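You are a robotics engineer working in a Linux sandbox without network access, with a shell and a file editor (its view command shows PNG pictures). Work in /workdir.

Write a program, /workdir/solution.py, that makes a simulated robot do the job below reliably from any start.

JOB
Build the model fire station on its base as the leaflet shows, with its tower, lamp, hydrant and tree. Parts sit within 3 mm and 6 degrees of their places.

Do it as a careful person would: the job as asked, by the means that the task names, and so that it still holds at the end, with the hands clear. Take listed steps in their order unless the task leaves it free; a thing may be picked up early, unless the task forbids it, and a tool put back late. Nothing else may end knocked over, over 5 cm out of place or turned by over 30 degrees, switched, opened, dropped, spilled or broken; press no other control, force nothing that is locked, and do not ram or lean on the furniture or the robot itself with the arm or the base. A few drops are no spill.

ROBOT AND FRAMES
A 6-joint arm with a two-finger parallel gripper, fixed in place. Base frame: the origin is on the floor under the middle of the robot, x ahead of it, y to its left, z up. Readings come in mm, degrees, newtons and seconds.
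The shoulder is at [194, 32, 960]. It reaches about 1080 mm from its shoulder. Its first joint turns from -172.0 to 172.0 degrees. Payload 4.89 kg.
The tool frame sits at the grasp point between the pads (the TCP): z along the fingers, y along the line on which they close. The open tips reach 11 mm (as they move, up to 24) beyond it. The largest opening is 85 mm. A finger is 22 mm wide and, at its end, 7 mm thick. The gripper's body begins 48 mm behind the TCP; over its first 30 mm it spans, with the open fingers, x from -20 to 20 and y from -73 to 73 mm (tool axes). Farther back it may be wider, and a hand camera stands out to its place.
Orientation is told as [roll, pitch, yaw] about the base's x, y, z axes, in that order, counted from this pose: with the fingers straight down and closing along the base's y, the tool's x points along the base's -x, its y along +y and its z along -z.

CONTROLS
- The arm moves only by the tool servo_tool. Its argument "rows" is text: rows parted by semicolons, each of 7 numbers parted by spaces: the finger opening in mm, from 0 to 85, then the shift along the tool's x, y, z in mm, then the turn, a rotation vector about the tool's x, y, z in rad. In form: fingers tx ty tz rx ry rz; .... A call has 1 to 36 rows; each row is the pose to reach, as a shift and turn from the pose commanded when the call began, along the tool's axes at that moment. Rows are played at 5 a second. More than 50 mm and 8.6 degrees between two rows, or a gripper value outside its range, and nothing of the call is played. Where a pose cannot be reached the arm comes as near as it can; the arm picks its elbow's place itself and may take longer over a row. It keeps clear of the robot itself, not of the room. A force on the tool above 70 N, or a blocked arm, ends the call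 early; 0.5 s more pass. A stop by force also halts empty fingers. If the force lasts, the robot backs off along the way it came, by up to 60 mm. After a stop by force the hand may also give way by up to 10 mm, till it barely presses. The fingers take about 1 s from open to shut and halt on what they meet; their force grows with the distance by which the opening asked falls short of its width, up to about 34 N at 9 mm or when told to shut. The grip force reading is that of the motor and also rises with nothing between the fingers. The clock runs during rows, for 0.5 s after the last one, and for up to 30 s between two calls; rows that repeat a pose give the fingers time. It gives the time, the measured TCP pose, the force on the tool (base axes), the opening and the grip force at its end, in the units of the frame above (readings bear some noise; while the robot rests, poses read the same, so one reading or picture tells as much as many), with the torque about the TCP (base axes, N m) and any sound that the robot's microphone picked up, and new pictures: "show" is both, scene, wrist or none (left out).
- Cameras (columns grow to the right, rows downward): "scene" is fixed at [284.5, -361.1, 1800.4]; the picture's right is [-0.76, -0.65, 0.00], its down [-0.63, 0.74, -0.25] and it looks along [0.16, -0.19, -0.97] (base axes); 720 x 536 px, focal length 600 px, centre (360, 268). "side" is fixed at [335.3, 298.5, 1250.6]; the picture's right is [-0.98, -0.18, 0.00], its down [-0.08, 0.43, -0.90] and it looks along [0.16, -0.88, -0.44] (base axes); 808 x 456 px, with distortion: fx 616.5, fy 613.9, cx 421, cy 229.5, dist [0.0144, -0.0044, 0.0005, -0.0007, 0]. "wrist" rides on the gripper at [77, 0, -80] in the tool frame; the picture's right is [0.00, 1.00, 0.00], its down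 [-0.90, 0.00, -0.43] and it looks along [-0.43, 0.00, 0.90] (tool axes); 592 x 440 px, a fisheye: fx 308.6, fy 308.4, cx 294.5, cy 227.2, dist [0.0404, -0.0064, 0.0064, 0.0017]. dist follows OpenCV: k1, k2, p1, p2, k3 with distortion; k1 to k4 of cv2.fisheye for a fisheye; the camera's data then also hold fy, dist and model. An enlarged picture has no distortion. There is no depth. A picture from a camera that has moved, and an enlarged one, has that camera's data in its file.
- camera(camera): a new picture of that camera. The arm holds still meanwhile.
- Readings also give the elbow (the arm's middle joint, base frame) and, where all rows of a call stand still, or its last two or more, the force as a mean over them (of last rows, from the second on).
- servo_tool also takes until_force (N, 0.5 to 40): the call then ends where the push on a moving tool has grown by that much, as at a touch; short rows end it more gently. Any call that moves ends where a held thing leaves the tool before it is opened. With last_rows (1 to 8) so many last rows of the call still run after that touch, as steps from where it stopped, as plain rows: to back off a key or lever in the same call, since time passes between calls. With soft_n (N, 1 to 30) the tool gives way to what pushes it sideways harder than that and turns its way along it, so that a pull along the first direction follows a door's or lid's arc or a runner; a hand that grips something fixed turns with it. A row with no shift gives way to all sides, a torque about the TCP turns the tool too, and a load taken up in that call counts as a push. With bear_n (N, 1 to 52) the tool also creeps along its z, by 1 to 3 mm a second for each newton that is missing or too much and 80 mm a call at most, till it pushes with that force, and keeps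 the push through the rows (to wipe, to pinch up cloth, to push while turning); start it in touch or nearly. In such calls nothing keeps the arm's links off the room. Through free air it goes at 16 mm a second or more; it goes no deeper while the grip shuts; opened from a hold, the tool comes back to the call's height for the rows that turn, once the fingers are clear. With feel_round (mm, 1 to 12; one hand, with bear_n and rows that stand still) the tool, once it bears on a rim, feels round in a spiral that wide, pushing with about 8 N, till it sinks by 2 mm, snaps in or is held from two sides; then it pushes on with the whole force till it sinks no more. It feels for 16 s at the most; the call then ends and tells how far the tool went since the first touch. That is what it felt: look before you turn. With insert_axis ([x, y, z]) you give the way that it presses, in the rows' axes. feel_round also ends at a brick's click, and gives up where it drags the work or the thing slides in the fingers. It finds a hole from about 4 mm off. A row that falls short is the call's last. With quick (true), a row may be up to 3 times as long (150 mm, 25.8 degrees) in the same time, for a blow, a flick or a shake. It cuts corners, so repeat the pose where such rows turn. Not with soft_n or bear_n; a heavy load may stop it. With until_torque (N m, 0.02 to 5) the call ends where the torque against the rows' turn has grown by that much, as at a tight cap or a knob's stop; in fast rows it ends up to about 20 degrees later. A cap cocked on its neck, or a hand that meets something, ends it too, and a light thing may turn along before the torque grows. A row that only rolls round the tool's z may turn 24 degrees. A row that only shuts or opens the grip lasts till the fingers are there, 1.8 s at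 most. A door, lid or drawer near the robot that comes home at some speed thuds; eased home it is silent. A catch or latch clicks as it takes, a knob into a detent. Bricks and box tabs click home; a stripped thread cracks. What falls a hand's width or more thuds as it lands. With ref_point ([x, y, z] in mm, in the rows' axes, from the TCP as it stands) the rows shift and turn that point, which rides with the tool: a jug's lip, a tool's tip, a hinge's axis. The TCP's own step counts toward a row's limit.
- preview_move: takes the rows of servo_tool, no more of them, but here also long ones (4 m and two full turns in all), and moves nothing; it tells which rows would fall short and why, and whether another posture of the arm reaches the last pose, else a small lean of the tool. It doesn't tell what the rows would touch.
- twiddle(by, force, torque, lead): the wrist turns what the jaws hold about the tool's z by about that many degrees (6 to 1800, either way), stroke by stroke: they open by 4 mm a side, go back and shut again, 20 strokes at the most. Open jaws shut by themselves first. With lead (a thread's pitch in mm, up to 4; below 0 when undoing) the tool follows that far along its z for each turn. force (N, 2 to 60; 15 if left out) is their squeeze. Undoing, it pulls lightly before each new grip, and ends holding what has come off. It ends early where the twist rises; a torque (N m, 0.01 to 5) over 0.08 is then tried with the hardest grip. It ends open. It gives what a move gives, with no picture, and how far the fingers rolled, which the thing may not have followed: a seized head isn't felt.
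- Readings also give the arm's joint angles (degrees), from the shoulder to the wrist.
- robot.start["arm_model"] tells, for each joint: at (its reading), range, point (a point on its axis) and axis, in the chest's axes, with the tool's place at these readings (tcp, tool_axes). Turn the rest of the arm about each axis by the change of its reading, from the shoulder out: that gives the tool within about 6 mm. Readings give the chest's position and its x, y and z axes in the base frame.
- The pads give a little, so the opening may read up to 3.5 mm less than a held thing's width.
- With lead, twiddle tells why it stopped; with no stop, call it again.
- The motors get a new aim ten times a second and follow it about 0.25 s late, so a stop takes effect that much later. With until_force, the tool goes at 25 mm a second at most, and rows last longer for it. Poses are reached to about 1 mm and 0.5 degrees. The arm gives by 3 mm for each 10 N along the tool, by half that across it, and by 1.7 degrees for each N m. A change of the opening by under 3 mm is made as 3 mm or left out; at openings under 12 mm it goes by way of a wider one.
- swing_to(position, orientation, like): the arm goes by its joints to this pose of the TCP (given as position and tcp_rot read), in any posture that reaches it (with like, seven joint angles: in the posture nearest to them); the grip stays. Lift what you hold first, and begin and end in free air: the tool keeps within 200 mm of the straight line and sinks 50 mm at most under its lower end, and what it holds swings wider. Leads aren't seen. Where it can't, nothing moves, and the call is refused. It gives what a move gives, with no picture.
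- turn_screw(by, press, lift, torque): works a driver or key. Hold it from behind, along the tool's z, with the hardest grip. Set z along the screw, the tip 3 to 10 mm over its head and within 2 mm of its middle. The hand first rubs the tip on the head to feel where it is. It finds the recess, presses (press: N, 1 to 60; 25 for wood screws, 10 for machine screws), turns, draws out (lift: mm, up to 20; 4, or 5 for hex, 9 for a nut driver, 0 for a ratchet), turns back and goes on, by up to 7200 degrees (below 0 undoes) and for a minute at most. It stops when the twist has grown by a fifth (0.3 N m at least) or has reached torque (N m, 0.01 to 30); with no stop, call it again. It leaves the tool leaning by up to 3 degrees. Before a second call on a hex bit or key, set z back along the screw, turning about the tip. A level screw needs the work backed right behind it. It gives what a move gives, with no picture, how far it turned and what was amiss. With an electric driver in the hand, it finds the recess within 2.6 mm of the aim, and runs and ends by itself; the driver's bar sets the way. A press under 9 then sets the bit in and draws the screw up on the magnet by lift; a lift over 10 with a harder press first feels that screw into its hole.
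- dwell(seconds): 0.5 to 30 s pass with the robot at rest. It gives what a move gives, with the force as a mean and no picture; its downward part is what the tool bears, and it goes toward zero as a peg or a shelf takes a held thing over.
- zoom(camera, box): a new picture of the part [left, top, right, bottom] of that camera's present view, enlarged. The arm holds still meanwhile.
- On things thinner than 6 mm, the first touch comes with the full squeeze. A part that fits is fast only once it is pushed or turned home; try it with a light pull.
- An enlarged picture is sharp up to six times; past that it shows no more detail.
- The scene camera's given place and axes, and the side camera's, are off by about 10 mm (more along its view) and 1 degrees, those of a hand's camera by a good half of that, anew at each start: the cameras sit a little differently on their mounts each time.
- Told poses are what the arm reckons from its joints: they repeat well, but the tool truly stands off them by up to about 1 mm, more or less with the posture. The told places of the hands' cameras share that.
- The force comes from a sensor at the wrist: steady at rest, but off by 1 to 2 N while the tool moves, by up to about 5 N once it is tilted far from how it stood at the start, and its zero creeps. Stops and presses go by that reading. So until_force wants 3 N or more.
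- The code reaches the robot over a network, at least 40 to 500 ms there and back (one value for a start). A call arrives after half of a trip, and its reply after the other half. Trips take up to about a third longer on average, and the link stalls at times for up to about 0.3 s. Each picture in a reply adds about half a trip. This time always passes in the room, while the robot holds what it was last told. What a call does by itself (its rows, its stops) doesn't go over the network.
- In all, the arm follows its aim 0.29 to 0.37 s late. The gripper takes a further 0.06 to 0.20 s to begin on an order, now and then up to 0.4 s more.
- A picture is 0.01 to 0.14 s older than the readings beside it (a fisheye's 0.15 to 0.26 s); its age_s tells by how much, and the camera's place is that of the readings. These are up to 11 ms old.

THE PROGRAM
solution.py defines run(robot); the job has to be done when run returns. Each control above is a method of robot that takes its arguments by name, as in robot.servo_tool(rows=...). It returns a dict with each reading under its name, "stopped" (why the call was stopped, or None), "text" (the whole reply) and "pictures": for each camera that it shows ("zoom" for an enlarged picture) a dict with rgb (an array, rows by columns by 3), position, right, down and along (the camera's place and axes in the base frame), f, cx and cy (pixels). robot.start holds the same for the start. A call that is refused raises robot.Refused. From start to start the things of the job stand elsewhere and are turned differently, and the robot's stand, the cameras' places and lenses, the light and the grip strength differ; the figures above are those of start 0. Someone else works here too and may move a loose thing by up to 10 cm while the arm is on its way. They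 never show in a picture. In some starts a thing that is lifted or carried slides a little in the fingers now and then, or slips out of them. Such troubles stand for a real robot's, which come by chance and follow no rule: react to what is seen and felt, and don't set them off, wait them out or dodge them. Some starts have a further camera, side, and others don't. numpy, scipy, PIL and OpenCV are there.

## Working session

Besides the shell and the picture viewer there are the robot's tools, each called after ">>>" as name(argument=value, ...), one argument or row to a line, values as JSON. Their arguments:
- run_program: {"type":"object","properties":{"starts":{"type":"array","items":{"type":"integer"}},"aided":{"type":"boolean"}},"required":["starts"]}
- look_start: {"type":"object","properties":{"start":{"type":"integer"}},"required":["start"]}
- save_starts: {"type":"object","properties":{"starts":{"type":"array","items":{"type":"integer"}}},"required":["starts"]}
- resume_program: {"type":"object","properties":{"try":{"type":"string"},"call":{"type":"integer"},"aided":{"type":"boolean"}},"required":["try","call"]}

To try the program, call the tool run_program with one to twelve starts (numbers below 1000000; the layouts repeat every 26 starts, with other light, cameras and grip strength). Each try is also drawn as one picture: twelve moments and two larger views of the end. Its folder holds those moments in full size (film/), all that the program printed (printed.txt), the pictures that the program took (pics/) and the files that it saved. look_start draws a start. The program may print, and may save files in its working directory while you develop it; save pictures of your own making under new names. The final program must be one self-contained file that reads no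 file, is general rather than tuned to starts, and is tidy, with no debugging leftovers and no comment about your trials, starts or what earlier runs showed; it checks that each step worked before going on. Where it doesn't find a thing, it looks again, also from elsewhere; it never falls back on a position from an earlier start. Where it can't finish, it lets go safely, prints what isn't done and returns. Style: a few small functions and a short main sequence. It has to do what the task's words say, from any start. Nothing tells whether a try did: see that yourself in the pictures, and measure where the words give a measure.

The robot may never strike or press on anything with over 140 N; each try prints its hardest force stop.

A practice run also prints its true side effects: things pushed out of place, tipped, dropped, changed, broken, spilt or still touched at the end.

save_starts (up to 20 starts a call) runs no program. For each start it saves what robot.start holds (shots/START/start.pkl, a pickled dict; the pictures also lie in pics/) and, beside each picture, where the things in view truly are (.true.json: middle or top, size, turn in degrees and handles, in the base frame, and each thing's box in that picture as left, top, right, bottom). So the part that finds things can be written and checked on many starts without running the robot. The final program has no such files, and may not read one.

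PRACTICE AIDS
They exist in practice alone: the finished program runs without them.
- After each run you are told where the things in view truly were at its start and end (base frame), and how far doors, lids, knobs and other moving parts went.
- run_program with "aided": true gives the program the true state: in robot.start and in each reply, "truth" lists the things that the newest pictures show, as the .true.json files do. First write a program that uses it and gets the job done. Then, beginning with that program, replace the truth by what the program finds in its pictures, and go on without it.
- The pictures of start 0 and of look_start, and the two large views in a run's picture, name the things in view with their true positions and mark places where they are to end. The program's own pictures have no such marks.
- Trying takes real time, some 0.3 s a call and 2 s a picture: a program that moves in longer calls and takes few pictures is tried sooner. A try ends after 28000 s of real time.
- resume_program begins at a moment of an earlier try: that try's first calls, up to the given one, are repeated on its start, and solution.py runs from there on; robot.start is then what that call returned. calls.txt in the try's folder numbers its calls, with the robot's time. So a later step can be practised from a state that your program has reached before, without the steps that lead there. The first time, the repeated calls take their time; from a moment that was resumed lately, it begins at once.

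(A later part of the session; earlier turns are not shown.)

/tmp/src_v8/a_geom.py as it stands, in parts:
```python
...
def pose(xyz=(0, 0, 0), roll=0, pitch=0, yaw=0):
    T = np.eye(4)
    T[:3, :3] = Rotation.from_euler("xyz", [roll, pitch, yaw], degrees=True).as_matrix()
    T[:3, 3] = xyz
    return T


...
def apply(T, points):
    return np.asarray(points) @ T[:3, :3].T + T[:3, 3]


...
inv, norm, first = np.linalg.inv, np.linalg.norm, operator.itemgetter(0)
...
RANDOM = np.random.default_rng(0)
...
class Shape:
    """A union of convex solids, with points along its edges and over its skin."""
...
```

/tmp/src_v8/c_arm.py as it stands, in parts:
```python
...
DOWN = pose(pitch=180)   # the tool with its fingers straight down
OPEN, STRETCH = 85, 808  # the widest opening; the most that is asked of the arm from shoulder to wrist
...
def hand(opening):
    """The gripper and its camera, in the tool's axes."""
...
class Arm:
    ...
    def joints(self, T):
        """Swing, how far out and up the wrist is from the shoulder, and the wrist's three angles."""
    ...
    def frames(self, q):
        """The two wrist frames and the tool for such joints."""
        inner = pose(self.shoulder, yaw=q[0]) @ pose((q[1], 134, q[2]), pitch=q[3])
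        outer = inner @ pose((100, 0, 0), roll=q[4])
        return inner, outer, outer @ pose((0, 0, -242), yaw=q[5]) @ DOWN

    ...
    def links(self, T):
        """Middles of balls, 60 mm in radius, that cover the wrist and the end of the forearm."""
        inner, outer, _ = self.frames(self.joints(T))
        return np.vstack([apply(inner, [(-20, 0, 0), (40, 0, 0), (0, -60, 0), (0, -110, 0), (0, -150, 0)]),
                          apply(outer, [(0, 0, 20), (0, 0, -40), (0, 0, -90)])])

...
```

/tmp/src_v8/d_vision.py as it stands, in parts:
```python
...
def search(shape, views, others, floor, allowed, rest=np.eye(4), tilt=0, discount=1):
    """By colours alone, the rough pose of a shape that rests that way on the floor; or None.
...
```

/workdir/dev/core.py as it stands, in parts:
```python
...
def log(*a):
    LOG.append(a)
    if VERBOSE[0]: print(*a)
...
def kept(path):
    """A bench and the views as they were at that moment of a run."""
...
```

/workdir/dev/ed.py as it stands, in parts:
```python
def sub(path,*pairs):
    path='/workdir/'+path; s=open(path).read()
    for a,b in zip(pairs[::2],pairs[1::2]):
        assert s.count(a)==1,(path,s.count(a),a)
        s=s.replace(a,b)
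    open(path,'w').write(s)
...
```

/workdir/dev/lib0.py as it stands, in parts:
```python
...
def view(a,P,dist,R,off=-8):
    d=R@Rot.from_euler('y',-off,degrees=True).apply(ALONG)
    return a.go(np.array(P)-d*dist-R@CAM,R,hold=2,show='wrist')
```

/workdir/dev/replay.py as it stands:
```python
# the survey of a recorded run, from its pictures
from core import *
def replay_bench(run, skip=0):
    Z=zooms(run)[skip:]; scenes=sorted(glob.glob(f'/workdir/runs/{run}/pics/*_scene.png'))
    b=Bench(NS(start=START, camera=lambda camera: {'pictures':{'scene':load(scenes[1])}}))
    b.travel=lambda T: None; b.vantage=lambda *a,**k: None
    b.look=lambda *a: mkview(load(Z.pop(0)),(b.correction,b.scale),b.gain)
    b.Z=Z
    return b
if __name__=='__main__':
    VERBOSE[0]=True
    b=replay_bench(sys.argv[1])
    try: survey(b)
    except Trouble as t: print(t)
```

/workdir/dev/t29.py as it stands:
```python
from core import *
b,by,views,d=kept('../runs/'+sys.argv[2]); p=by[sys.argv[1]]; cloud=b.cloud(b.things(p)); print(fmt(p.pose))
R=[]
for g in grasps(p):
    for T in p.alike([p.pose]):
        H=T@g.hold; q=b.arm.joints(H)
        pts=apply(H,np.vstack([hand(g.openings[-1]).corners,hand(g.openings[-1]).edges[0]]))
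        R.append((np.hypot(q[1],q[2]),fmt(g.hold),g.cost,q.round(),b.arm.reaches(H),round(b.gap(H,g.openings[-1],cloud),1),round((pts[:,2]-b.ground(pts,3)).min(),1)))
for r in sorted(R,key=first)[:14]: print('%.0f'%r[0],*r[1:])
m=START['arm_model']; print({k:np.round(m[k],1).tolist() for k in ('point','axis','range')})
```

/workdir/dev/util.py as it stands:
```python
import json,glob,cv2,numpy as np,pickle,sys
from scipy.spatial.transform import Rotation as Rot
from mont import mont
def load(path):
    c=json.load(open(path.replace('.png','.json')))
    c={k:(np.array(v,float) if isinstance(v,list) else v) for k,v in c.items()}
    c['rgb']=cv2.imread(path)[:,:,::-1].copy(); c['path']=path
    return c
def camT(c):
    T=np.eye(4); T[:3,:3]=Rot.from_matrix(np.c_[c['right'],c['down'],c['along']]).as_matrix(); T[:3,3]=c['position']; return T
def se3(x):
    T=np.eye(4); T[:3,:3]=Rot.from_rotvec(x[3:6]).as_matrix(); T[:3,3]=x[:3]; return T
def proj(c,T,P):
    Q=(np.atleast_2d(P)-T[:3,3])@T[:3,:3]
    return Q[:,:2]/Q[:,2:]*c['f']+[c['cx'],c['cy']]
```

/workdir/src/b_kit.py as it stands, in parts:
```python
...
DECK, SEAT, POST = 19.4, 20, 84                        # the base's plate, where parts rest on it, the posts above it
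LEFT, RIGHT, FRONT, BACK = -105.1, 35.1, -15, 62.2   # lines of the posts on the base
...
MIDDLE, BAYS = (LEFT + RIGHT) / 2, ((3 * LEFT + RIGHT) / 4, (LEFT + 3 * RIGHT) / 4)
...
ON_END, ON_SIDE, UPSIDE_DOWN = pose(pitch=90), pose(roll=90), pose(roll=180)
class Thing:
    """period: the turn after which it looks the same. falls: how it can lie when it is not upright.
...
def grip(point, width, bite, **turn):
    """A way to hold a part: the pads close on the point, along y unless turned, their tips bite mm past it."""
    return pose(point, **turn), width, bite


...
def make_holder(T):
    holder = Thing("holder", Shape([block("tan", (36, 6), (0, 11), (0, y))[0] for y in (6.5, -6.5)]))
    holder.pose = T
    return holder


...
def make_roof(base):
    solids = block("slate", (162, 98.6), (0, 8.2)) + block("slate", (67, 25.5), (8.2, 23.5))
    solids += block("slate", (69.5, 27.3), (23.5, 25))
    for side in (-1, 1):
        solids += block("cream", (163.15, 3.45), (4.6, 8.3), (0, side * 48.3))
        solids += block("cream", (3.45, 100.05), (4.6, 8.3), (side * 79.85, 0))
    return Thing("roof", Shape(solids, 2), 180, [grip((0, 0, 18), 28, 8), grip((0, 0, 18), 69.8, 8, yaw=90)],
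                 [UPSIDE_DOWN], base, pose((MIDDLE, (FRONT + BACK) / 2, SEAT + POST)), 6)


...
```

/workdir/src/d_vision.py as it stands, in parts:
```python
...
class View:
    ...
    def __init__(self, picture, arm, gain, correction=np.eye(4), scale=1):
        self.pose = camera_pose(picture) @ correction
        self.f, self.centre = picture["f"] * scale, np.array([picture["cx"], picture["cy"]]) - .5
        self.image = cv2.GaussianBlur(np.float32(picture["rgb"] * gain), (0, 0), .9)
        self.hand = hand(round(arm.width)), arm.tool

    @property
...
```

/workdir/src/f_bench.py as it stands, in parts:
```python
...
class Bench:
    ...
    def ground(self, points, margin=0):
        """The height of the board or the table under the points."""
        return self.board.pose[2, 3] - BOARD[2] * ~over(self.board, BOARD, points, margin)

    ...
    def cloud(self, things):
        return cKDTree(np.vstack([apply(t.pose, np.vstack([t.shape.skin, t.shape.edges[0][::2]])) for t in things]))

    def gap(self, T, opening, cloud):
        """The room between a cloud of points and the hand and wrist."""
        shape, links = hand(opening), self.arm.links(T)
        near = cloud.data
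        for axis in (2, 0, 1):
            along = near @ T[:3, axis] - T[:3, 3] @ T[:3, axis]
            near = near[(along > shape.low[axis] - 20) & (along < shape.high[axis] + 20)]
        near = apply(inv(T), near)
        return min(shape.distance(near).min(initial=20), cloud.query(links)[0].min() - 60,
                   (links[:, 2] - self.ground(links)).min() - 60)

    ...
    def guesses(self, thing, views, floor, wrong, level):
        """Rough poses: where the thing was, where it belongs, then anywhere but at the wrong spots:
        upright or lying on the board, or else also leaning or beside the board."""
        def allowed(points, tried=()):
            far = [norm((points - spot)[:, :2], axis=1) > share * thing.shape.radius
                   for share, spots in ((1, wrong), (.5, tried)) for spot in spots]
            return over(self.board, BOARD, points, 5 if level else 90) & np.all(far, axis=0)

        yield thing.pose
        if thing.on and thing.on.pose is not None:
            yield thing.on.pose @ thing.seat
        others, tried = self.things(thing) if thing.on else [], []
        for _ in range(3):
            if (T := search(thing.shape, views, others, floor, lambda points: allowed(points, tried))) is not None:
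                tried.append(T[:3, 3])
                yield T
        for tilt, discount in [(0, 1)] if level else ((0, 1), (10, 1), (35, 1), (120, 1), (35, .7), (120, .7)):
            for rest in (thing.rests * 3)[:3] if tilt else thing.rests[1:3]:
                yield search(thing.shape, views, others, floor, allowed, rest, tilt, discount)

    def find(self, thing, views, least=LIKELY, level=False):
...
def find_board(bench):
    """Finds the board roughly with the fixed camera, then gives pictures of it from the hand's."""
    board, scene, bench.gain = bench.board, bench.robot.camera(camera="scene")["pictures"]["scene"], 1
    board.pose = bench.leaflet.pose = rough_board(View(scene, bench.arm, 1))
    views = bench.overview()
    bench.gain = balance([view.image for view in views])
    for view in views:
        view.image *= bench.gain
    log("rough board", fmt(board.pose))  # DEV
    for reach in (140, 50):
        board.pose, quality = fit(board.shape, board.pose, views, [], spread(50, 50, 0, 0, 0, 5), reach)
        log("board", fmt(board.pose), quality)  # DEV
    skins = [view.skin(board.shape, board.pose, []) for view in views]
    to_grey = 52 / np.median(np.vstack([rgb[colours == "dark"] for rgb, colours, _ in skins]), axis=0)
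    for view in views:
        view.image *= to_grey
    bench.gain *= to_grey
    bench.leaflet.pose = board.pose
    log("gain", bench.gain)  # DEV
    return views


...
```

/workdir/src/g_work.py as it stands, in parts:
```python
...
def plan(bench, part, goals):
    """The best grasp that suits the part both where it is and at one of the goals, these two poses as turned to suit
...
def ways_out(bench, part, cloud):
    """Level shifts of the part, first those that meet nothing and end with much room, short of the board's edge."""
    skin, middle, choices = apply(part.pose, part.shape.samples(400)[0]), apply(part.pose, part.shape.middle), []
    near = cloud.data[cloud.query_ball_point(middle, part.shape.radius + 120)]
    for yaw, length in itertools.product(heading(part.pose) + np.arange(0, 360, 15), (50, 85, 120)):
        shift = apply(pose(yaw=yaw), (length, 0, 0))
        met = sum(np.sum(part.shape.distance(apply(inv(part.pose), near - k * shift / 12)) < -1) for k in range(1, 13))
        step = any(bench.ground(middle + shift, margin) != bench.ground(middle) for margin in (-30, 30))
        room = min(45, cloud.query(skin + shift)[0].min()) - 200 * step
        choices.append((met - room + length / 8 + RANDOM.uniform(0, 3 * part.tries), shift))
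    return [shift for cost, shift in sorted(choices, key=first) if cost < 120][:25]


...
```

```bash
cd /workdir/dev && python3 - <<'EOF'
from ed import *
sub('src/b_kit.py',
'''    return Thing("roof", Shape(solids, 2), 180, [grip((0, 0, 18), 28, 8), grip((0, 0, 18), 69.8, 8, yaw=90)],
                 [UPSIDE_DOWN], base, pose((MIDDLE, (FRONT + BACK) / 2, SEAT + POST)), 6)
''','''    grips = [grip((x, 0, 18), 28, 8) for x in (0, 23, -23)] + [grip((0, 0, 18), 69.8, 8, yaw=90)]
    return Thing("roof", Shape(solids, 2), 180, grips, [UPSIDE_DOWN],
                 base, pose((MIDDLE, (FRONT + BACK) / 2, SEAT + POST)), 6)
''')
sub('src/g_work.py',
'''    """Level shifts of the part, first those that meet nothing and end with much room, short of the board's edge."""''',
'''    """Level shifts of the part that stay in reach and off the board's edge; first those with most room."""''',
'''        choices.append((met - room + length / 8 + RANDOM.uniform(0, 3 * part.tries), shift))
''','''        before, after = norm(np.array([middle, middle + shift]) - bench.arm.shoulder, axis=1)
        cost = met - room + length / 8 + 4 * max(0, after - max(before - 25, STRETCH + 120))
        choices.append((cost + RANDOM.uniform(0, 3 * part.tries), shift))
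''')
sub('src/f_bench.py',
'''        def allowed(points, tried=()):
''','''        def allowed(margin, tried, points):
''',
'''BOARD, points, 5 if level else 90) & np.all(far, axis=0)''','''BOARD, points, margin) & np.all(far, axis=0)''',
'''floor, lambda points: allowed(points, tried))) is not None:''','''floor, functools.partial(allowed, 5, tried))) is not None:''',
'''        for tilt, discount in [(0, 1)] if level''','''        region = functools.partial(allowed, 5 if level else 90, [])
        for tilt, discount in [(0, 1)] if level''',
'''            for rest in (thing.rests * 3)[:3] if tilt else thing.rests[1:3]:
                yield search(thing.shape, views, others, floor, allowed, rest, tilt, discount)
''','''            for rest in thing.rests[1:3] if level else (thing.rests * 3)[:3]:
                yield search(thing.shape, views, others, floor, region, rest, tilt, discount)
''',
'''        view.image *= bench.gain
''','''        view.amplify(bench.gain)
''',
'''        view.image *= to_grey
''','''        view.amplify(to_grey)
''')
sub('src/d_vision.py',
'''        self.image = cv2.GaussianBlur(np.float32(picture["rgb"] * gain), (0, 0), .9)
        self.hand = hand(round(arm.width)), arm.tool
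''','''        self.image = cv2.GaussianBlur(np.float32(picture["rgb"]), (0, 0), .9)
        self.hand, self.clipped = (hand(round(arm.width)), arm.tool), self.image > 248
        self.amplify(gain)

    def amplify(self, gain):
        """Scales red, green and blue. Where one was overexposed, it is taken to be as bright as the others."""
        self.image *= gain
        self.image = np.where(self.clipped, self.image.max(2, keepdims=True), self.image)
''')
EOF
(python3 t29.py roof 048_start414/k0255.pkl | grep -v "^{" | head -1; python3 t15.py 048_start414/k0255.pkl 048_start414/k0280.pkl 048_start414/k0403.pkl) > /tmp/a.txt 2>&1 &
python3 replay.py 048_start413 | grep -v guess | cut -c1-150; wait; cat /tmp/a.txt; grep -h " gain " ../runs/0[34]*/log.txt | sed 's/.*gain \[//' | awk '{printf "%.2f\n",$1}' | sort -n | uniq -c | awk '{printf "%s×%s ",$2,$1}'
```

```text
rough board (598.72 -399.32 740.00 | 0.00 0.00 -89.77)
board (587.79 -437.87 740.00 | 0.00 0.00 -88.87) 0.4483052302289184
board (587.79 -437.88 740.00 | 0.00 0.00 -88.87) 0.44820447631238736
gain [0.63063823 0.6722349  0.73929455]
calibrated (-6.16 1.79 -14.34 | 0.22 -0.11 0.37) 1.0015000600222859 base (647.03 -427.75 748.36 | 0.16 -0.01 -89.16) 0.80 0.82
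board (589.40 -428.43 748.36 | 0.00 0.00 -89.19) 
find roof 6 0.66 False
find tower 6 0.68 ('(466.98 -510.36 748.07 | -0.00 -0.00 3.85)', '')
find long wall 6 0.71 ('(715.40 -181.50 748.08 | -0.00 -0.00 90.81)', '')
find tree 6 0.70 ('(424.01 -445.86 748.25 | -0.00 -0.00 -38.18)', '')
find left wall 6 0.79 ('(641.14 -227.66 748.13 | -0.00 0.00 90.73)', '')
find right wall 6 0.81 ('(639.72 -127.97 748.19 | -0.00 0.00 90.86)', '')
find spire 6 0.74 ('(464.40 -573.39 748.18 | -0.00 -0.00 -177.27)', '')
find name wall 6 0.75 ('(492.97 -364.87 747.83 | -0.00 -0.00 90.84)', '')
find belfry 6 0.66 False
find left door 6 0.74 ('(564.15 -228.79 748.09 | 0.00 0.00 -89.46)', '')
find right door 6 0.69 ('(562.78 -128.91 748.18 | 0.00 -0.00 90.97)', '')
find lamp 6 0.70 ('(610.93 -635.55 748.39 | 0.00 -0.00 -69.65)', '')
find hydrant 6 0.76 ('(467.20 -304.25 748.40 | -0.00 -0.00 -123.33)', '')
find roof 6 0.62 ('(731.22 -709.82 748.26 | 0.00 0.00 5.58)', '')
find belfry 6 0.62 ('(496.40 -752.01 748.19 | 0.00 -0.00 166.97)', '')
(671.37 -826.06 746.12 | -0.00 -0.00 91.28)
048_start414/k0255.pkl roof 0.685627635765011 (671.38 -826.00 746.18 | 0.00 -0.00 91.24)
    direct 0s ('roof', 'cost 5.4', ('(-32.68 0.00 34.77 | 180.00 30.00 180.00)', 52, '(667.25 -479.29 850.69 | -0.00 0.00 -89.78)'))
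    push would be ('(637.99 -833.31 787.01 | -148.53 -20.13 -142.91)', array([35., 36.,  0.])) 3s
048_start414/k0280.pkl roof 0.6457031006250934 (673.36 -831.42 746.15 | 0.00 -0.00 91.61)
    direct 0s ('roof', 'cost 7.4', ('(-40.11 0.00 31.64 | 180.00 30.00 180.00)', 52, '(667.25 -479.29 850.69 | -0.00 0.00 -89.78)'))
    push would be ('(627.34 -779.87 782.18 | 151.86 -15.23 -7.18)', array([-2., 85.,  0.])) 1s
048_start414/k0403.pkl tower 0.8491421707673231 (462.96 -659.34 765.16 | 90.00 -0.00 -175.27)
    direct 0s ('tower', 'cost 7.2', ('(13.00 0.00 98.00 | 180.00 -45.00 180.00)', 62, '(686.08 -606.45 766.61 | -0.00 -0.00 -179.81)'))
    push would be ('(452.40 -530.72 772.79 | 179.30 1.30 100.81)', array([  10., -120.,    0.])) 1s
0.63×1 0.81×3 0.82×2 0.83×1 0.84×3 0.85×2 0.86×1 0.87×3 0.88×3 0.89×4 0.90×1 0.91×2 0.92×3 0.93×4 0.94×10 0.95×3 0.96×1 0.97×2 0.98×3 0.99×6 1.00×2 1.01×3 1.02×3 1.03×3 1.04×2 1.05×4 1.06×6 1.07×4 1.09×2 1.10×1 1.12×2 1.13×3 1.15×1 1.26×1 
```

```bash
cd /workdir && grep -n "tower\|TROUBLE\|push" runs/048_start414/log.txt | grep -v "guess" | cut -c1-190 | head -30
```

```text
15:[26 77] find tower 6 0.81 ('(463.38 -678.42 746.51 | 0.00 0.00 0.16)', 'TRUE-est [ 0.6 -0.6  1.4] tilt 0')
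182:[225 625] TROUBLE the roof is not where it was ['']
205:[246 699] stock tower 0.94 1.00
256:[255 748] push roof ('(633.66 -723.91 776.47 | 165.04 -11.18 18.01)', array([ 14., -48.,   0.]))
268:[266 790] push roof ('(653.29 -811.32 796.50 | 147.76 -24.28 -12.30)', array([12., 49.,  0.]))
322:[280 849] push roof ('(611.62 -730.80 775.54 | -168.23 -6.64 -88.42)', array([ 26., -43.,   0.]))
334:[290 907] push roof ('(625.96 -769.07 778.45 | -147.67 -11.70 -146.90)', array([ 29., -41.,   0.]))
335:[296 942] TROUBLE there is no place to look from ['']
358:[317 1034] stock tower 0.24 1.00
369:[317 1034] find tower 6 0.84 ('(463.12 -659.29 765.08 | 90.00 -0.00 -175.18)', 'TRUE-est [ 0.5 -0.6  1.9] tilt 90')
370:[317 1034] TROUBLE there is no place to look from ['']
393:[338 1133] stock tower 0.95 0.92
399:[338 1133] TROUBLE there is no place to look from ['']
422:[359 1235] stock tower 0.95 1.00
439:[359 1235] find tower 6 0.76 ('(462.97 -659.25 764.98 | 90.00 -0.00 -175.20)', 'TRUE-est [ 0.6 -0.7  2. ] tilt 90')
515:[363 1278] push roof ('(673.33 -755.08 775.77 | 160.69 -25.04 -32.01)', array([ 17., -47.,   0.]))
527:[374 1327] push roof None
529:[374 1327] TROUBLE there is no way to get at the roof ['']
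551:[395 1417] stock tower 0.95 1.00
558:[399 1444] find tower 2 0.88 ('(462.96 -659.35 765.12 | 90.00 -0.00 -175.32)', 'TRUE-est [ 0.5 -0.6  1.9] tilt 90')
560:[403 1454] find tower 4 0.85 ('(462.96 -659.34 765.17 | 90.00 -0.00 -175.27)', 'TRUE-est [ 0.6 -0.6  1.8] tilt 90')
561:[403 1454] plan tower cost 7.2 ('(13.00 0.00 98.00 | 180.00 -45.00 180.00)', 62, '(686.08 -606.45 766.61 | -0.00 -0.00 -179.81)')
563:[408 1471] measure tower (-0.12 0.09 0.45 | 0.00 0.05 0.01) 0.98 TRUE-est [ 0.6 -0.6  1.8] tilt 90
565:[413 1481] measure tower (-0.00 0.28 -0.49 | 0.17 0.14 0.06) 0.87 TRUE-est [ 0.5 -1.   1.9] tilt 90
570:[425 1512] measure tower (0.20 0.04 -0.25 | -0.03 -0.16 -0.26) 0.99 TRUE-est [ 0.9 -0.7  1.3] tilt 0
579:[444 1559] measure tower (-0.10 -0.37 0.03 | -0.00 0.00 -0.06) 0.94 TRUE-est [ 1.  -0.7  1.5] tilt 0
654:[591 1988] stock tower 0.94 0.85
```

>>> save_starts(
  starts=[1000,1001,1002,1003,1004,1005,1006,1007,1008,1009,1010,1011,1012,1013,1014,1015,1016,1017,1018,1019],
)

```text
shots/1000: start.pkl, pics/000_scene.true.json, pics/000_wrist.true.json, pics/000_side.true.json
shots/1001: start.pkl, pics/000_scene.true.json, pics/000_wrist.true.json, pics/000_side.true.json
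shots/1002: start.pkl, pics/000_scene.true.json, pics/000_wrist.true.json, pics/000_side.true.json
shots/1003: start.pkl, pics/000_scene.true.json, pics/000_wrist.true.json, pics/000_side.true.json
shots/1004: start.pkl, pics/000_scene.true.json, pics/000_wrist.true.json, pics/000_side.true.json
shots/1005: start.pkl, pics/000_scene.true.json, pics/000_wrist.true.json, pics/000_side.true.json
shots/1006: start.pkl, pics/000_scene.true.json, pics/000_wrist.true.json, pics/000_side.true.json
shots/1007: start.pkl, pics/000_scene.true.json, pics/000_wrist.true.json, pics/000_side.true.json
shots/1008: start.pkl, pics/000_scene.true.json, pics/000_wrist.true.json, pics/000_side.true.json
shots/1009: start.pkl, pics/000_scene.true.json, pics/000_wrist.true.json, pics/000_side.true.json
shots/1010: start.pkl, pics/000_scene.true.json, pics/000_wrist.true.json, pics/000_side.true.json
shots/1011: start.pkl, pics/000_scene.true.json, pics/000_wrist.true.json, pics/000_side.true.json
shots/1012: start.pkl, pics/000_scene.true.json, pics/000_wrist.true.json, pics/000_side.true.json
shots/1013: start.pkl, pics/000_scene.true.json, pics/000_wrist.true.json, pics/000_side.true.json
shots/1014: start.pkl, pics/000_scene.true.json, pics/000_wrist.true.json, pics/000_side.true.json
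shots/1015: start.pkl, pics/000_scene.true.json, pics/000_wrist.true.json, pics/000_side.true.json
shots/1016: start.pkl, pics/000_scene.true.json, pics/000_wrist.true.json, pics/000_side.true.json
shots/1017: start.pkl, pics/000_scene.true.json, pics/000_wrist.true.json, pics/000_side.true.json
shots/1018: start.pkl, pics/000_scene.true.json, pics/000_wrist.true.json, pics/000_side.true.json
shots/1019: start.pkl, pics/000_scene.true.json, pics/000_wrist.true.json, pics/000_side.true.json
```

```bash
du -sh /workdir/shots/1000; ls /workdir/shots/1000 /workdir/shots/1000/pics
```

```text
4.3M	/workdir/shots/1000
/workdir/shots/1000:
pics
start.pkl

/workdir/shots/1000/pics:
000_scene.json
000_scene.png
000_scene.true.json
000_side.json
000_side.png
000_side.true.json
000_wrist.json
000_wrist.png
000_wrist.true.json
```

```bash
cd /workdir/dev && python3 - <<'EOF'
from core import *
b,by,views,d=kept('../runs/048_start414/k0255.pkl'); cloud=b.cloud([by['tower']])
for r in map(json.loads,open('../runs/048_start414/replies.txt')):
    if 254<=r['n']<=304:
        t=[(t['centre'],t['tilt']) for t in r.get('truth') or [] if t['name']=='hose tower']
        s=''
        if 'position' in r and 'tcp_rot' in r:
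            T=pose(r['position'],*r['tcp_rot'])@DOWN; s='%s q=%s link gap %.0f elbow %s F %s'%(np.round(r['position']),b.arm.joints(T).round(),cloud.query(b.arm.links(T))[0].min()-60,np.round(r['elbow']),np.round(r['ft_force']))
        if s or t: print(r['n'],s,(r['stopped'] or '')[:30],t[:1],[l[:60] for l in r['text'].split('\n') if 'sound' in l or 'heard' in l or 'thud' in l])
EOF
```

```text
254 [ 584. -806.  907.] q=[-71. 768. 124. -19.  24. 141.] link gap 150 elbow [ 191. -358. 1148.] F [ 0. -0. -2.]  [([464.0, -679.0, 803.0], 0)] []
255   [([464.0, -679.0, 803.0], 0)] []
256 [ 629. -705.  908.] q=[ -62.  726.  150.  -17.    8. -103.] link gap 169 elbow [ 230. -302. 1207.] F [-0. -2. -0.]  [([464.0, -679.0, 803.0], 0)] []
257 [ 629. -705.  908.] q=[ -62.  726.  149.  -17.    8. -103.] link gap 169 elbow [ 230. -302. 1207.] F [-0. -2. -0.]  [([464.0, -679.0, 803.0], 0)] []
258 [ 629. -705.  852.] q=[ -62.  725.   92.  -17.    8. -103.] link gap 121 elbow [ 235. -312. 1190.] F [-0. -1. -1.]  [([464.0, -679.0, 803.0], 0)] []
259 [ 634. -725.  777.] q=[ -62.  744.   17.  -17.    8. -103.] link gap 67 elbow [ 247. -338. 1138.] F [ 0. -1. -1.]  [([464.0, -679.0, 803.0], 0)] []
260 [ 639. -744.  779.] q=[ -62.  763.   18.  -17.    8. -102.] link gap 64 elbow [ 250. -347. 1116.] F [ 1. -2.  2.] stopped in row 8: the force on [([464.0, -679.0, 803.0], 0)] []
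261 [ 638. -738.  777.] q=[ -62.  757.   17.  -17.    8. -102.] link gap 63 elbow [ 249. -345. 1122.] F [ 0. -0. -1.]  [([464.0, -679.0, 803.0], 0)] []
262 [ 638. -739.  907.] q=[ -62.  758.  147.  -17.    8. -102.] link gap 173 elbow [ 238. -324. 1169.] F [ 0. -1. -1.]  [([464.0, -679.0, 803.0], 0)] []
263 [ 659. -756.  908.] q=[ -57.  758.  109.  -29.   -9. -106.] link gap 154 elbow [ 269. -313. 1158.] F [-0. -1. -0.]  [([464.0, -679.0, 803.0], 0)] []
264   [([464.0, -679.0, 803.0], 0)] []
265 [ 591. -815.  908.] q=[-71. 780. 126. -18.  24. -39.] link gap 156 elbow [ 195. -366. 1129.] F [-0.  0. -2.]  [([464.0, -679.0, 803.0], 0)] []
266   [([464.0, -679.0, 803.0], 0)] []
267 [ 672. -774.  918.] q=[ -58.  754.   82.  -39.   -7. -139.] link gap 127 elbow [ 268. -315. 1155.] F [-1. -1. -2.]  [([464.0, -679.0, 803.0], 0)] []
268 [ 672. -774.  871.] q=[ -58.  753.   35.  -39.   -7. -139.] link gap 82 elbow [ 273. -323. 1136.] F [-0. -0. -2.]  [([464.0, -679.0, 803.0], 0)] []
269 [ 653. -811.  797.] q=[ -60.  770.  -40.  -39.   -6. -137.] link gap 6 elbow [ 270. -351. 1074.] F [ 0. -1. -1.]  [([464.0, -679.0, 803.0], 0)] []
270 [ 665. -763.  799.] q=[ -58.  740.  -38.  -39.   -7. -139.] link gap 17 elbow [ 279. -332. 1112.] F [-1. -1. -2.]  [([469.0, -654.0, 808.0], 25)] []
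271 [ 664. -768.  800.] q=[ -58.  743.  -37.  -39.   -7. -139.] link gap 16 elbow [ 278. -333. 1109.] F [-0. -1. -1.]  [([469.0, -657.0, 808.0], 22)] []
272 [ 664. -768.  918.] q=[ -58.  743.   82.  -39.   -7. -139.] link gap 129 elbow [ 263. -311. 1167.] F [-1. -2. -2.]  [([459.0, -605.0, 767.0], 90)] []
273 [ 710. -703.  908.] q=[ -49.  793.  126.  -18.  -24. -141.] link gap 194 elbow [ 327. -299. 1101.] F [-1. -1. -1.]  [([459.0, -605.0, 767.0], 90)] []
274   [([459.0, -605.0, 767.0], 90)] []
275 [ 598. -762.  908.] q=[-69. 738. 126. -18.  24. -39.] link gap 139 elbow [ 194. -334. 1187.] F [ 0. -1. -0.]  [([459.0, -605.0, 767.0], 90)] []
276   [([459.0, -605.0, 767.0], 90)] []
277 [ 585. -812.  907.] q=[-71. 775. 125. -18.  24. 141.] link gap 153 elbow [ 192. -363. 1138.] F [ 0.  0. -2.]  [([459.0, -605.0, 767.0], 90)] []
278   [([459.0, -605.0, 767.0], 90)] []
279 [ 585. -812.  907.] q=[-71. 774. 125. -18.  24. 141.] link gap 153 elbow [ 192. -363. 1138.] F [ 1. -1. -1.]  [([459.0, -605.0, 767.0], 90)] []
280   [([459.0, -605.0, 767.0], 90)] []
281 [ 596. -731.  908.] q=[-64. 747. 164. -11.   8. 156.] link gap 162 elbow [ 222. -322. 1186.] F [-1. -1. -1.]  [([459.0, -605.0, 767.0], 90)] []
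282 [ 597. -731.  850.] q=[-64. 748. 106. -11.   8. 156.] link gap 110 elbow [ 226. -330. 1170.] F [ 0.  0. -1.]  [([459.0, -605.0, 767.0], 90)] []
283 [ 612. -731.  775.] q=[-63. 757.  31. -11.   8. 155.] link gap 63 elbow [ 240. -345. 1130.] F [-0. -0. -1.]  [([459.0, -605.0, 767.0], 90)] []
284 [ 633. -765.  775.] q=[-63. 797.  31. -11.   8. 155.] link gap 75 elbow [ 252. -364. 1066.] F [ 1.  0. -2.] stopped in row 13: the force o [([459.0, -605.0, 767.0], 90)] []
285 [ 630. -761.  775.] q=[-63. 792.  31. -11.   8. 155.] link gap 75 elbow [ 250. -362. 1076.] F [ 1. -1. -0.]  [([459.0, -605.0, 767.0], 90)] []
286 [ 630. -761.  908.] q=[-63. 792. 164. -11.   8. 155.] link gap 181 elbow [ 246. -354. 1103.] F [ 0. -0. -1.]  [([459.0, -605.0, 767.0], 90)] []
287 [ 626. -802.  907.] q=[-65. 765. 109. -29.   9. 107.] link gap 152 elbow [ 228. -341. 1149.] F [ 0. -1. -1.]  [([459.0, -605.0, 767.0], 90)] []
288   [([459.0, -605.0, 767.0], 90)] []
289 [ 674. -775.  907.] q=[ -57.  783.  110.  -28.   -9. -107.] link gap 153 elbow [ 280. -327. 1120.] F [-1. -0. -0.]  [([459.0, -605.0, 767.0], 90)] []
290   [([459.0, -605.0, 767.0], 90)] []
291 [ 596. -734.  919.] q=[-60. 690. 104. -33.  -8.  99.] link gap 155 elbow [ 231. -284. 1225.] F [-1. -1. -1.]  [([459.0, -605.0, 767.0], 90)] []
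292 [ 596. -734.  854.] q=[-60. 689.  39. -33.  -8.  99.] link gap 99 elbow [ 241. -301. 1199.] F [-1. -1. -1.]  [([459.0, -605.0, 767.0], 90)] []
293 [ 626. -769.  779.] q=[-60. 735. -36. -33.  -9.  98.] link gap 21 elbow [ 266. -337. 1118.] F [ 0. -1. -1.]  [([459.0, -605.0, 767.0], 90)] []
294 [ 655. -810.  779.] q=[-59. 786. -35. -33.  -9.  98.] link gap 9 elbow [ 278. -353. 1052.] F [-1. -1. -1.]  [([459.0, -605.0, 767.0], 90)] []
295 [ 652. -807.  779.] q=[-59. 782. -35. -33.  -9.  98.] link gap 9 elbow [ 277. -352. 1059.] F [-0. -1. -0.]  [([459.0, -605.0, 767.0], 90)] []
296 [ 652. -806.  919.] q=[-59. 782. 105. -33.  -9.  98.] link gap 148 elbow [ 267. -335. 1121.] F [-1. -1. -1.]  [([459.0, -605.0, 767.0], 90)] []
297 [ 652. -807.  919.] q=[-59. 781. 104. -33.  -8.  98.] link gap 148 elbow [ 266. -335. 1122.] F [-1. -1. -2.]  [([459.0, -605.0, 767.0], 90)] []
298 [ 563. -779. 1016.] q=[-64. 747. 250. -19.  -6. 164.] link gap 257 elbow [ 222. -316. 1193.] F [ 0.  0. -2.]  [([459.0, -605.0, 767.0], 90)] []
299   [([459.0, -605.0, 767.0], 90)] []
300 [ 538. -699. 1020.] q=[-65. 736. 301.  -0.  -0.  47.] link gap 263 elbow [ 214. -311. 1205.] F [ 0. -0. -1.]  [([459.0, -605.0, 767.0], 90)] []
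301   [([459.0, -605.0, 767.0], 90)] []
302 [ 605. -569. 1020.] q=[ -56.  677.  302.   -0.   -0. -107.] link gap 296 elbow [ 225. -232. 1276.] F [ 0. -0. -1.]  [([459.0, -605.0, 767.0], 90)] []
303   [([459.0, -605.0, 767.0], 90)] []
304 [ 403. -427.  965.] q=[ -84.  322.  153.  -13.   44. -109.] link gap 304 elbow [  71.  -36. 1383.] F [ 1. -0. -2.]  [([459.0, -605.0, 767.0], 90)] []
```

```bash
cd /workdir/dev && python3 - <<'EOF'
from core import *
b,by,views,d=kept('../runs/048_start414/k0255.pkl')
for r in map(json.loads,open('../runs/048_start414/replies.txt')):
    if r['n'] in (269,270,271):
        T=pose(r['position'],*r['tcp_rot'])@DOWN; inner,outer,_=b.arm.frames(b.arm.joints(T)); lev=pose(inner[:3,3],yaw=b.arm.joints(T)[0])
        t=[t for t in r['truth'] if t['name']=='hose tower'][0]
        print(r['n'],r['joint angles'],'inner',inner[:3,3].round(),'top as it stood',apply(inv(lev),(464,-679,858)).round(),'middle now',apply(inv(lev),t['centre']).round(),t['tilt'],'elbow',apply(inv(lev),r['elbow']).round(), 'tool frame',apply(inv(T),(464,-679,858)).round())
EOF
ls ../runs/048_start414/film; python3 - <<'EOF'
import cv2,glob
from PIL import Image
im=Image.open('/workdir/runs/048_start414/film.png'); print(im.size)
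EOF
```

```text
269 [-60.0, 74.4, 0.0, 38.7, 152.2, 95.9, 137.2] inner [ 561. -600.  920.] top as it stood [  20. -123.  -62.] middle now [  20. -123. -117.] 0 elbow [-361. -127.  154.] tool frame [-170.    1. -168.]
270 [-57.6, 69.1, 0.0, 49.8, 157.9, 97.4, 139.1] inner [ 569. -553.  922.] top as it stood [  50. -157.  -64.] middle now [  32. -139. -114.] 25 elbow [-342. -127.  190.] tool frame [-171.   43. -141.]
271 [-57.9, 69.5, 0.0, 48.8, 157.5, 97.3, 138.9] inner [ 568. -558.  923.] top as it stood [  47. -153.  -65.] middle now [  31. -137. -115.] 22 elbow [-345. -126.  186.] tool frame [-172.   38. -144.]
00_0s.png
01_38s.png
02_132s.png
03_198s.png
04_284s.png
05_440s.png
06_619s.png
07_976s.png
08_1172s.png
09_1392s.png
10_1714s.png
11_1989s.png
(1280, 1000)
```

```bash
cd /workdir/dev && cat > t30.py <<'EOF'
# plans for whole builds, from the first survey of recorded runs (one per layout)
from core import *
seen={}
for f in sorted(glob.glob('../runs/04[0-8]*/k00[1-5]*.pkl'),reverse=True):
    seen.setdefault(int(re.search(r'start(\d+)',f)[1])%26,f)
for lay,f in sorted(seen.items())[int(sys.argv[1])::2]:
    b,by,views,d=kept(f); got=set()
    for l in open(os.path.dirname(f)+'/log.txt'):
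        m=re.search(r"find (.+) \d+ \d\.\d\d \('\((.*?)\)",l)
        if m and m[1] not in got and m[1]!='base':
            v=[float(x) for x in m[2].replace('|','').split()]; by[m[1]].pose,by[m[1]].built=pose(v[:3],*v[3:]),False; got.add(m[1])
    b.fixtures=[b.leaflet]+[make_holder(w.pose) for w in b.walls]; out=[]
    for p in b.parts:
        plan(b,p,[p.on.pose@p.seat]); out.append(LOG[-1][2][5:]); p.pose,p.built=p.on.pose@p.seat,True
    print('%2d'%lay,f[8:20],' '.join('%4s'%o for o in out),flush=True)
EOF
both(){ python3 t30.py 0 > /tmp/a.txt & python3 t30.py 1 > /tmp/b.txt; wait; sort -n /tmp/a.txt /tmp/b.txt > $1; }
both /tmp/before.txt
python3 - <<'EOF'
from ed import *
sub('src/f_bench.py',
'''cloud.query(links)[0].min() - 60,''','''cloud.query(links)[0].min() - 70,''',
'''self.ground(links)).min() - 60)''','''self.ground(links)).min() - 70)''')
sub('src/c_arm.py','60 mm in radius','70 mm in radius')
EOF
both /tmp/after.txt; cat /tmp/after.txt; diff /tmp/before.txt /tmp/after.txt
```

```text
 0 048_start416  0.2  0.2  0.3  1.2  1.2  0.2  4.7  0.2  2.4  1.2  1.5  6.2  0.3
 1 048_start417  0.2  0.3  0.3  1.2  1.2  0.2  4.4  0.4  0.3  0.3  0.4  6.2  0.3
 2 046_start340  0.2  0.2  0.3  1.2  1.2  0.2  2.4  1.4  0.3  0.3  0.3  6.3  0.3
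 3 046_start341  0.2  0.2  0.3  1.2  1.2  0.1  4.4  4.0  0.3  0.3  0.3  6.2  0.4
 4 044_start316  0.2  0.2  0.3  1.2  1.2  0.1  3.3  0.3  0.2  0.2  0.4  6.2  0.3
 5 044_start317  0.3  0.2  0.3  1.2  1.2  1.2  6.7  0.2  0.4  0.4  0.4  6.1  0.3
 6 042_start318  0.3  0.2  0.3  1.2  1.3  0.2  3.5  0.4  0.5  0.3  0.2  6.1  0.3
 7 044_start319  0.3  0.2  0.3  1.2  1.2  0.2  1.4  0.3  0.3  0.3  0.4  6.2  0.3
 8 044_start320  0.3  0.2  0.3  1.3  1.3  0.2  5.7  0.3  2.4  0.2  0.2  6.1  0.3
 9 044_start321  0.2  0.2  0.3  1.2  1.2  2.7  1.5  0.1  0.2  0.3  0.3  6.2  0.3
10 045_start322  0.2  0.3  0.3  1.2  1.2  1.1  1.3  0.3  0.5  0.1  0.2  6.2  0.4
11 048_start401  0.2  0.3  0.3  1.2  1.2  0.1  1.4  0.2  2.4  0.3  0.2  6.1  2.5
12 045_start324  0.3  0.2  0.3  1.2  1.2  0.2  0.2  0.2  0.3  0.3  0.3  6.3  0.3
13 044_start299  0.3  0.2  0.3  1.3  1.3  0.2  3.4  0.3  0.5  4.3  0.3  6.2  0.3
14 045_start326  0.3  0.2  0.3  1.3  1.3  0.2  1.2  0.3  0.3  0.2  0.4  6.2  0.3
15 045_start327  0.3  0.2  0.3  1.3  1.3  0.2  3.5  0.3  0.3  0.1  0.3  6.2  0.3
16 048_start406  0.3  0.3  0.2  1.3  1.3  0.3  3.5  0.4  0.3  1.6  0.4  inf  0.3
17 044_start303  0.3  0.2  0.3  1.2  1.3  0.2  0.2  0.3  0.3  1.1  0.3 12.9  0.3
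18 045_start330  0.2  0.2  0.3  1.2  1.2  0.1  0.3  0.3  0.3  0.3  0.3  6.3  0.4
19 045_start331  0.2  0.2  0.3  1.1  1.1  0.1  5.4  2.4  0.4  1.5  0.4  6.2  0.3
20 048_start410  0.3  0.3  0.3  1.2  1.2  0.2  1.4  1.3  1.7  0.1  0.3  6.1  0.2
21 048_start411  0.2  2.7  0.3  2.6  1.2  0.1  0.1  0.3  0.4  0.4  0.2  6.3  0.3
22 048_start412  0.2  0.2  0.3  1.2  1.2  0.1  5.4  0.3  0.3  5.5  0.2  6.1  0.4
23 048_start413  0.3  0.2  0.3  1.3  1.3  0.2  4.6  0.3  inf  0.2  0.3  6.2  0.2
24 048_start414  0.3  0.2  0.3  1.2  1.2  0.2  4.4  0.3  0.3  2.2  3.5  6.2  2.3
25 048_start415  0.3  0.2  0.3  1.3  1.3  9.0  4.7  0.2  0.3  1.2  0.3  6.2  0.4
12c12
< 11 048_start401  0.2  0.3  0.3  1.2  1.2  0.1  1.4  0.2  2.4  0.3  0.2  6.2  2.5
---
> 11 048_start401  0.2  0.3  0.3  1.2  1.2  0.1  1.4  0.2  2.4  0.3  0.2  6.1  2.5
```

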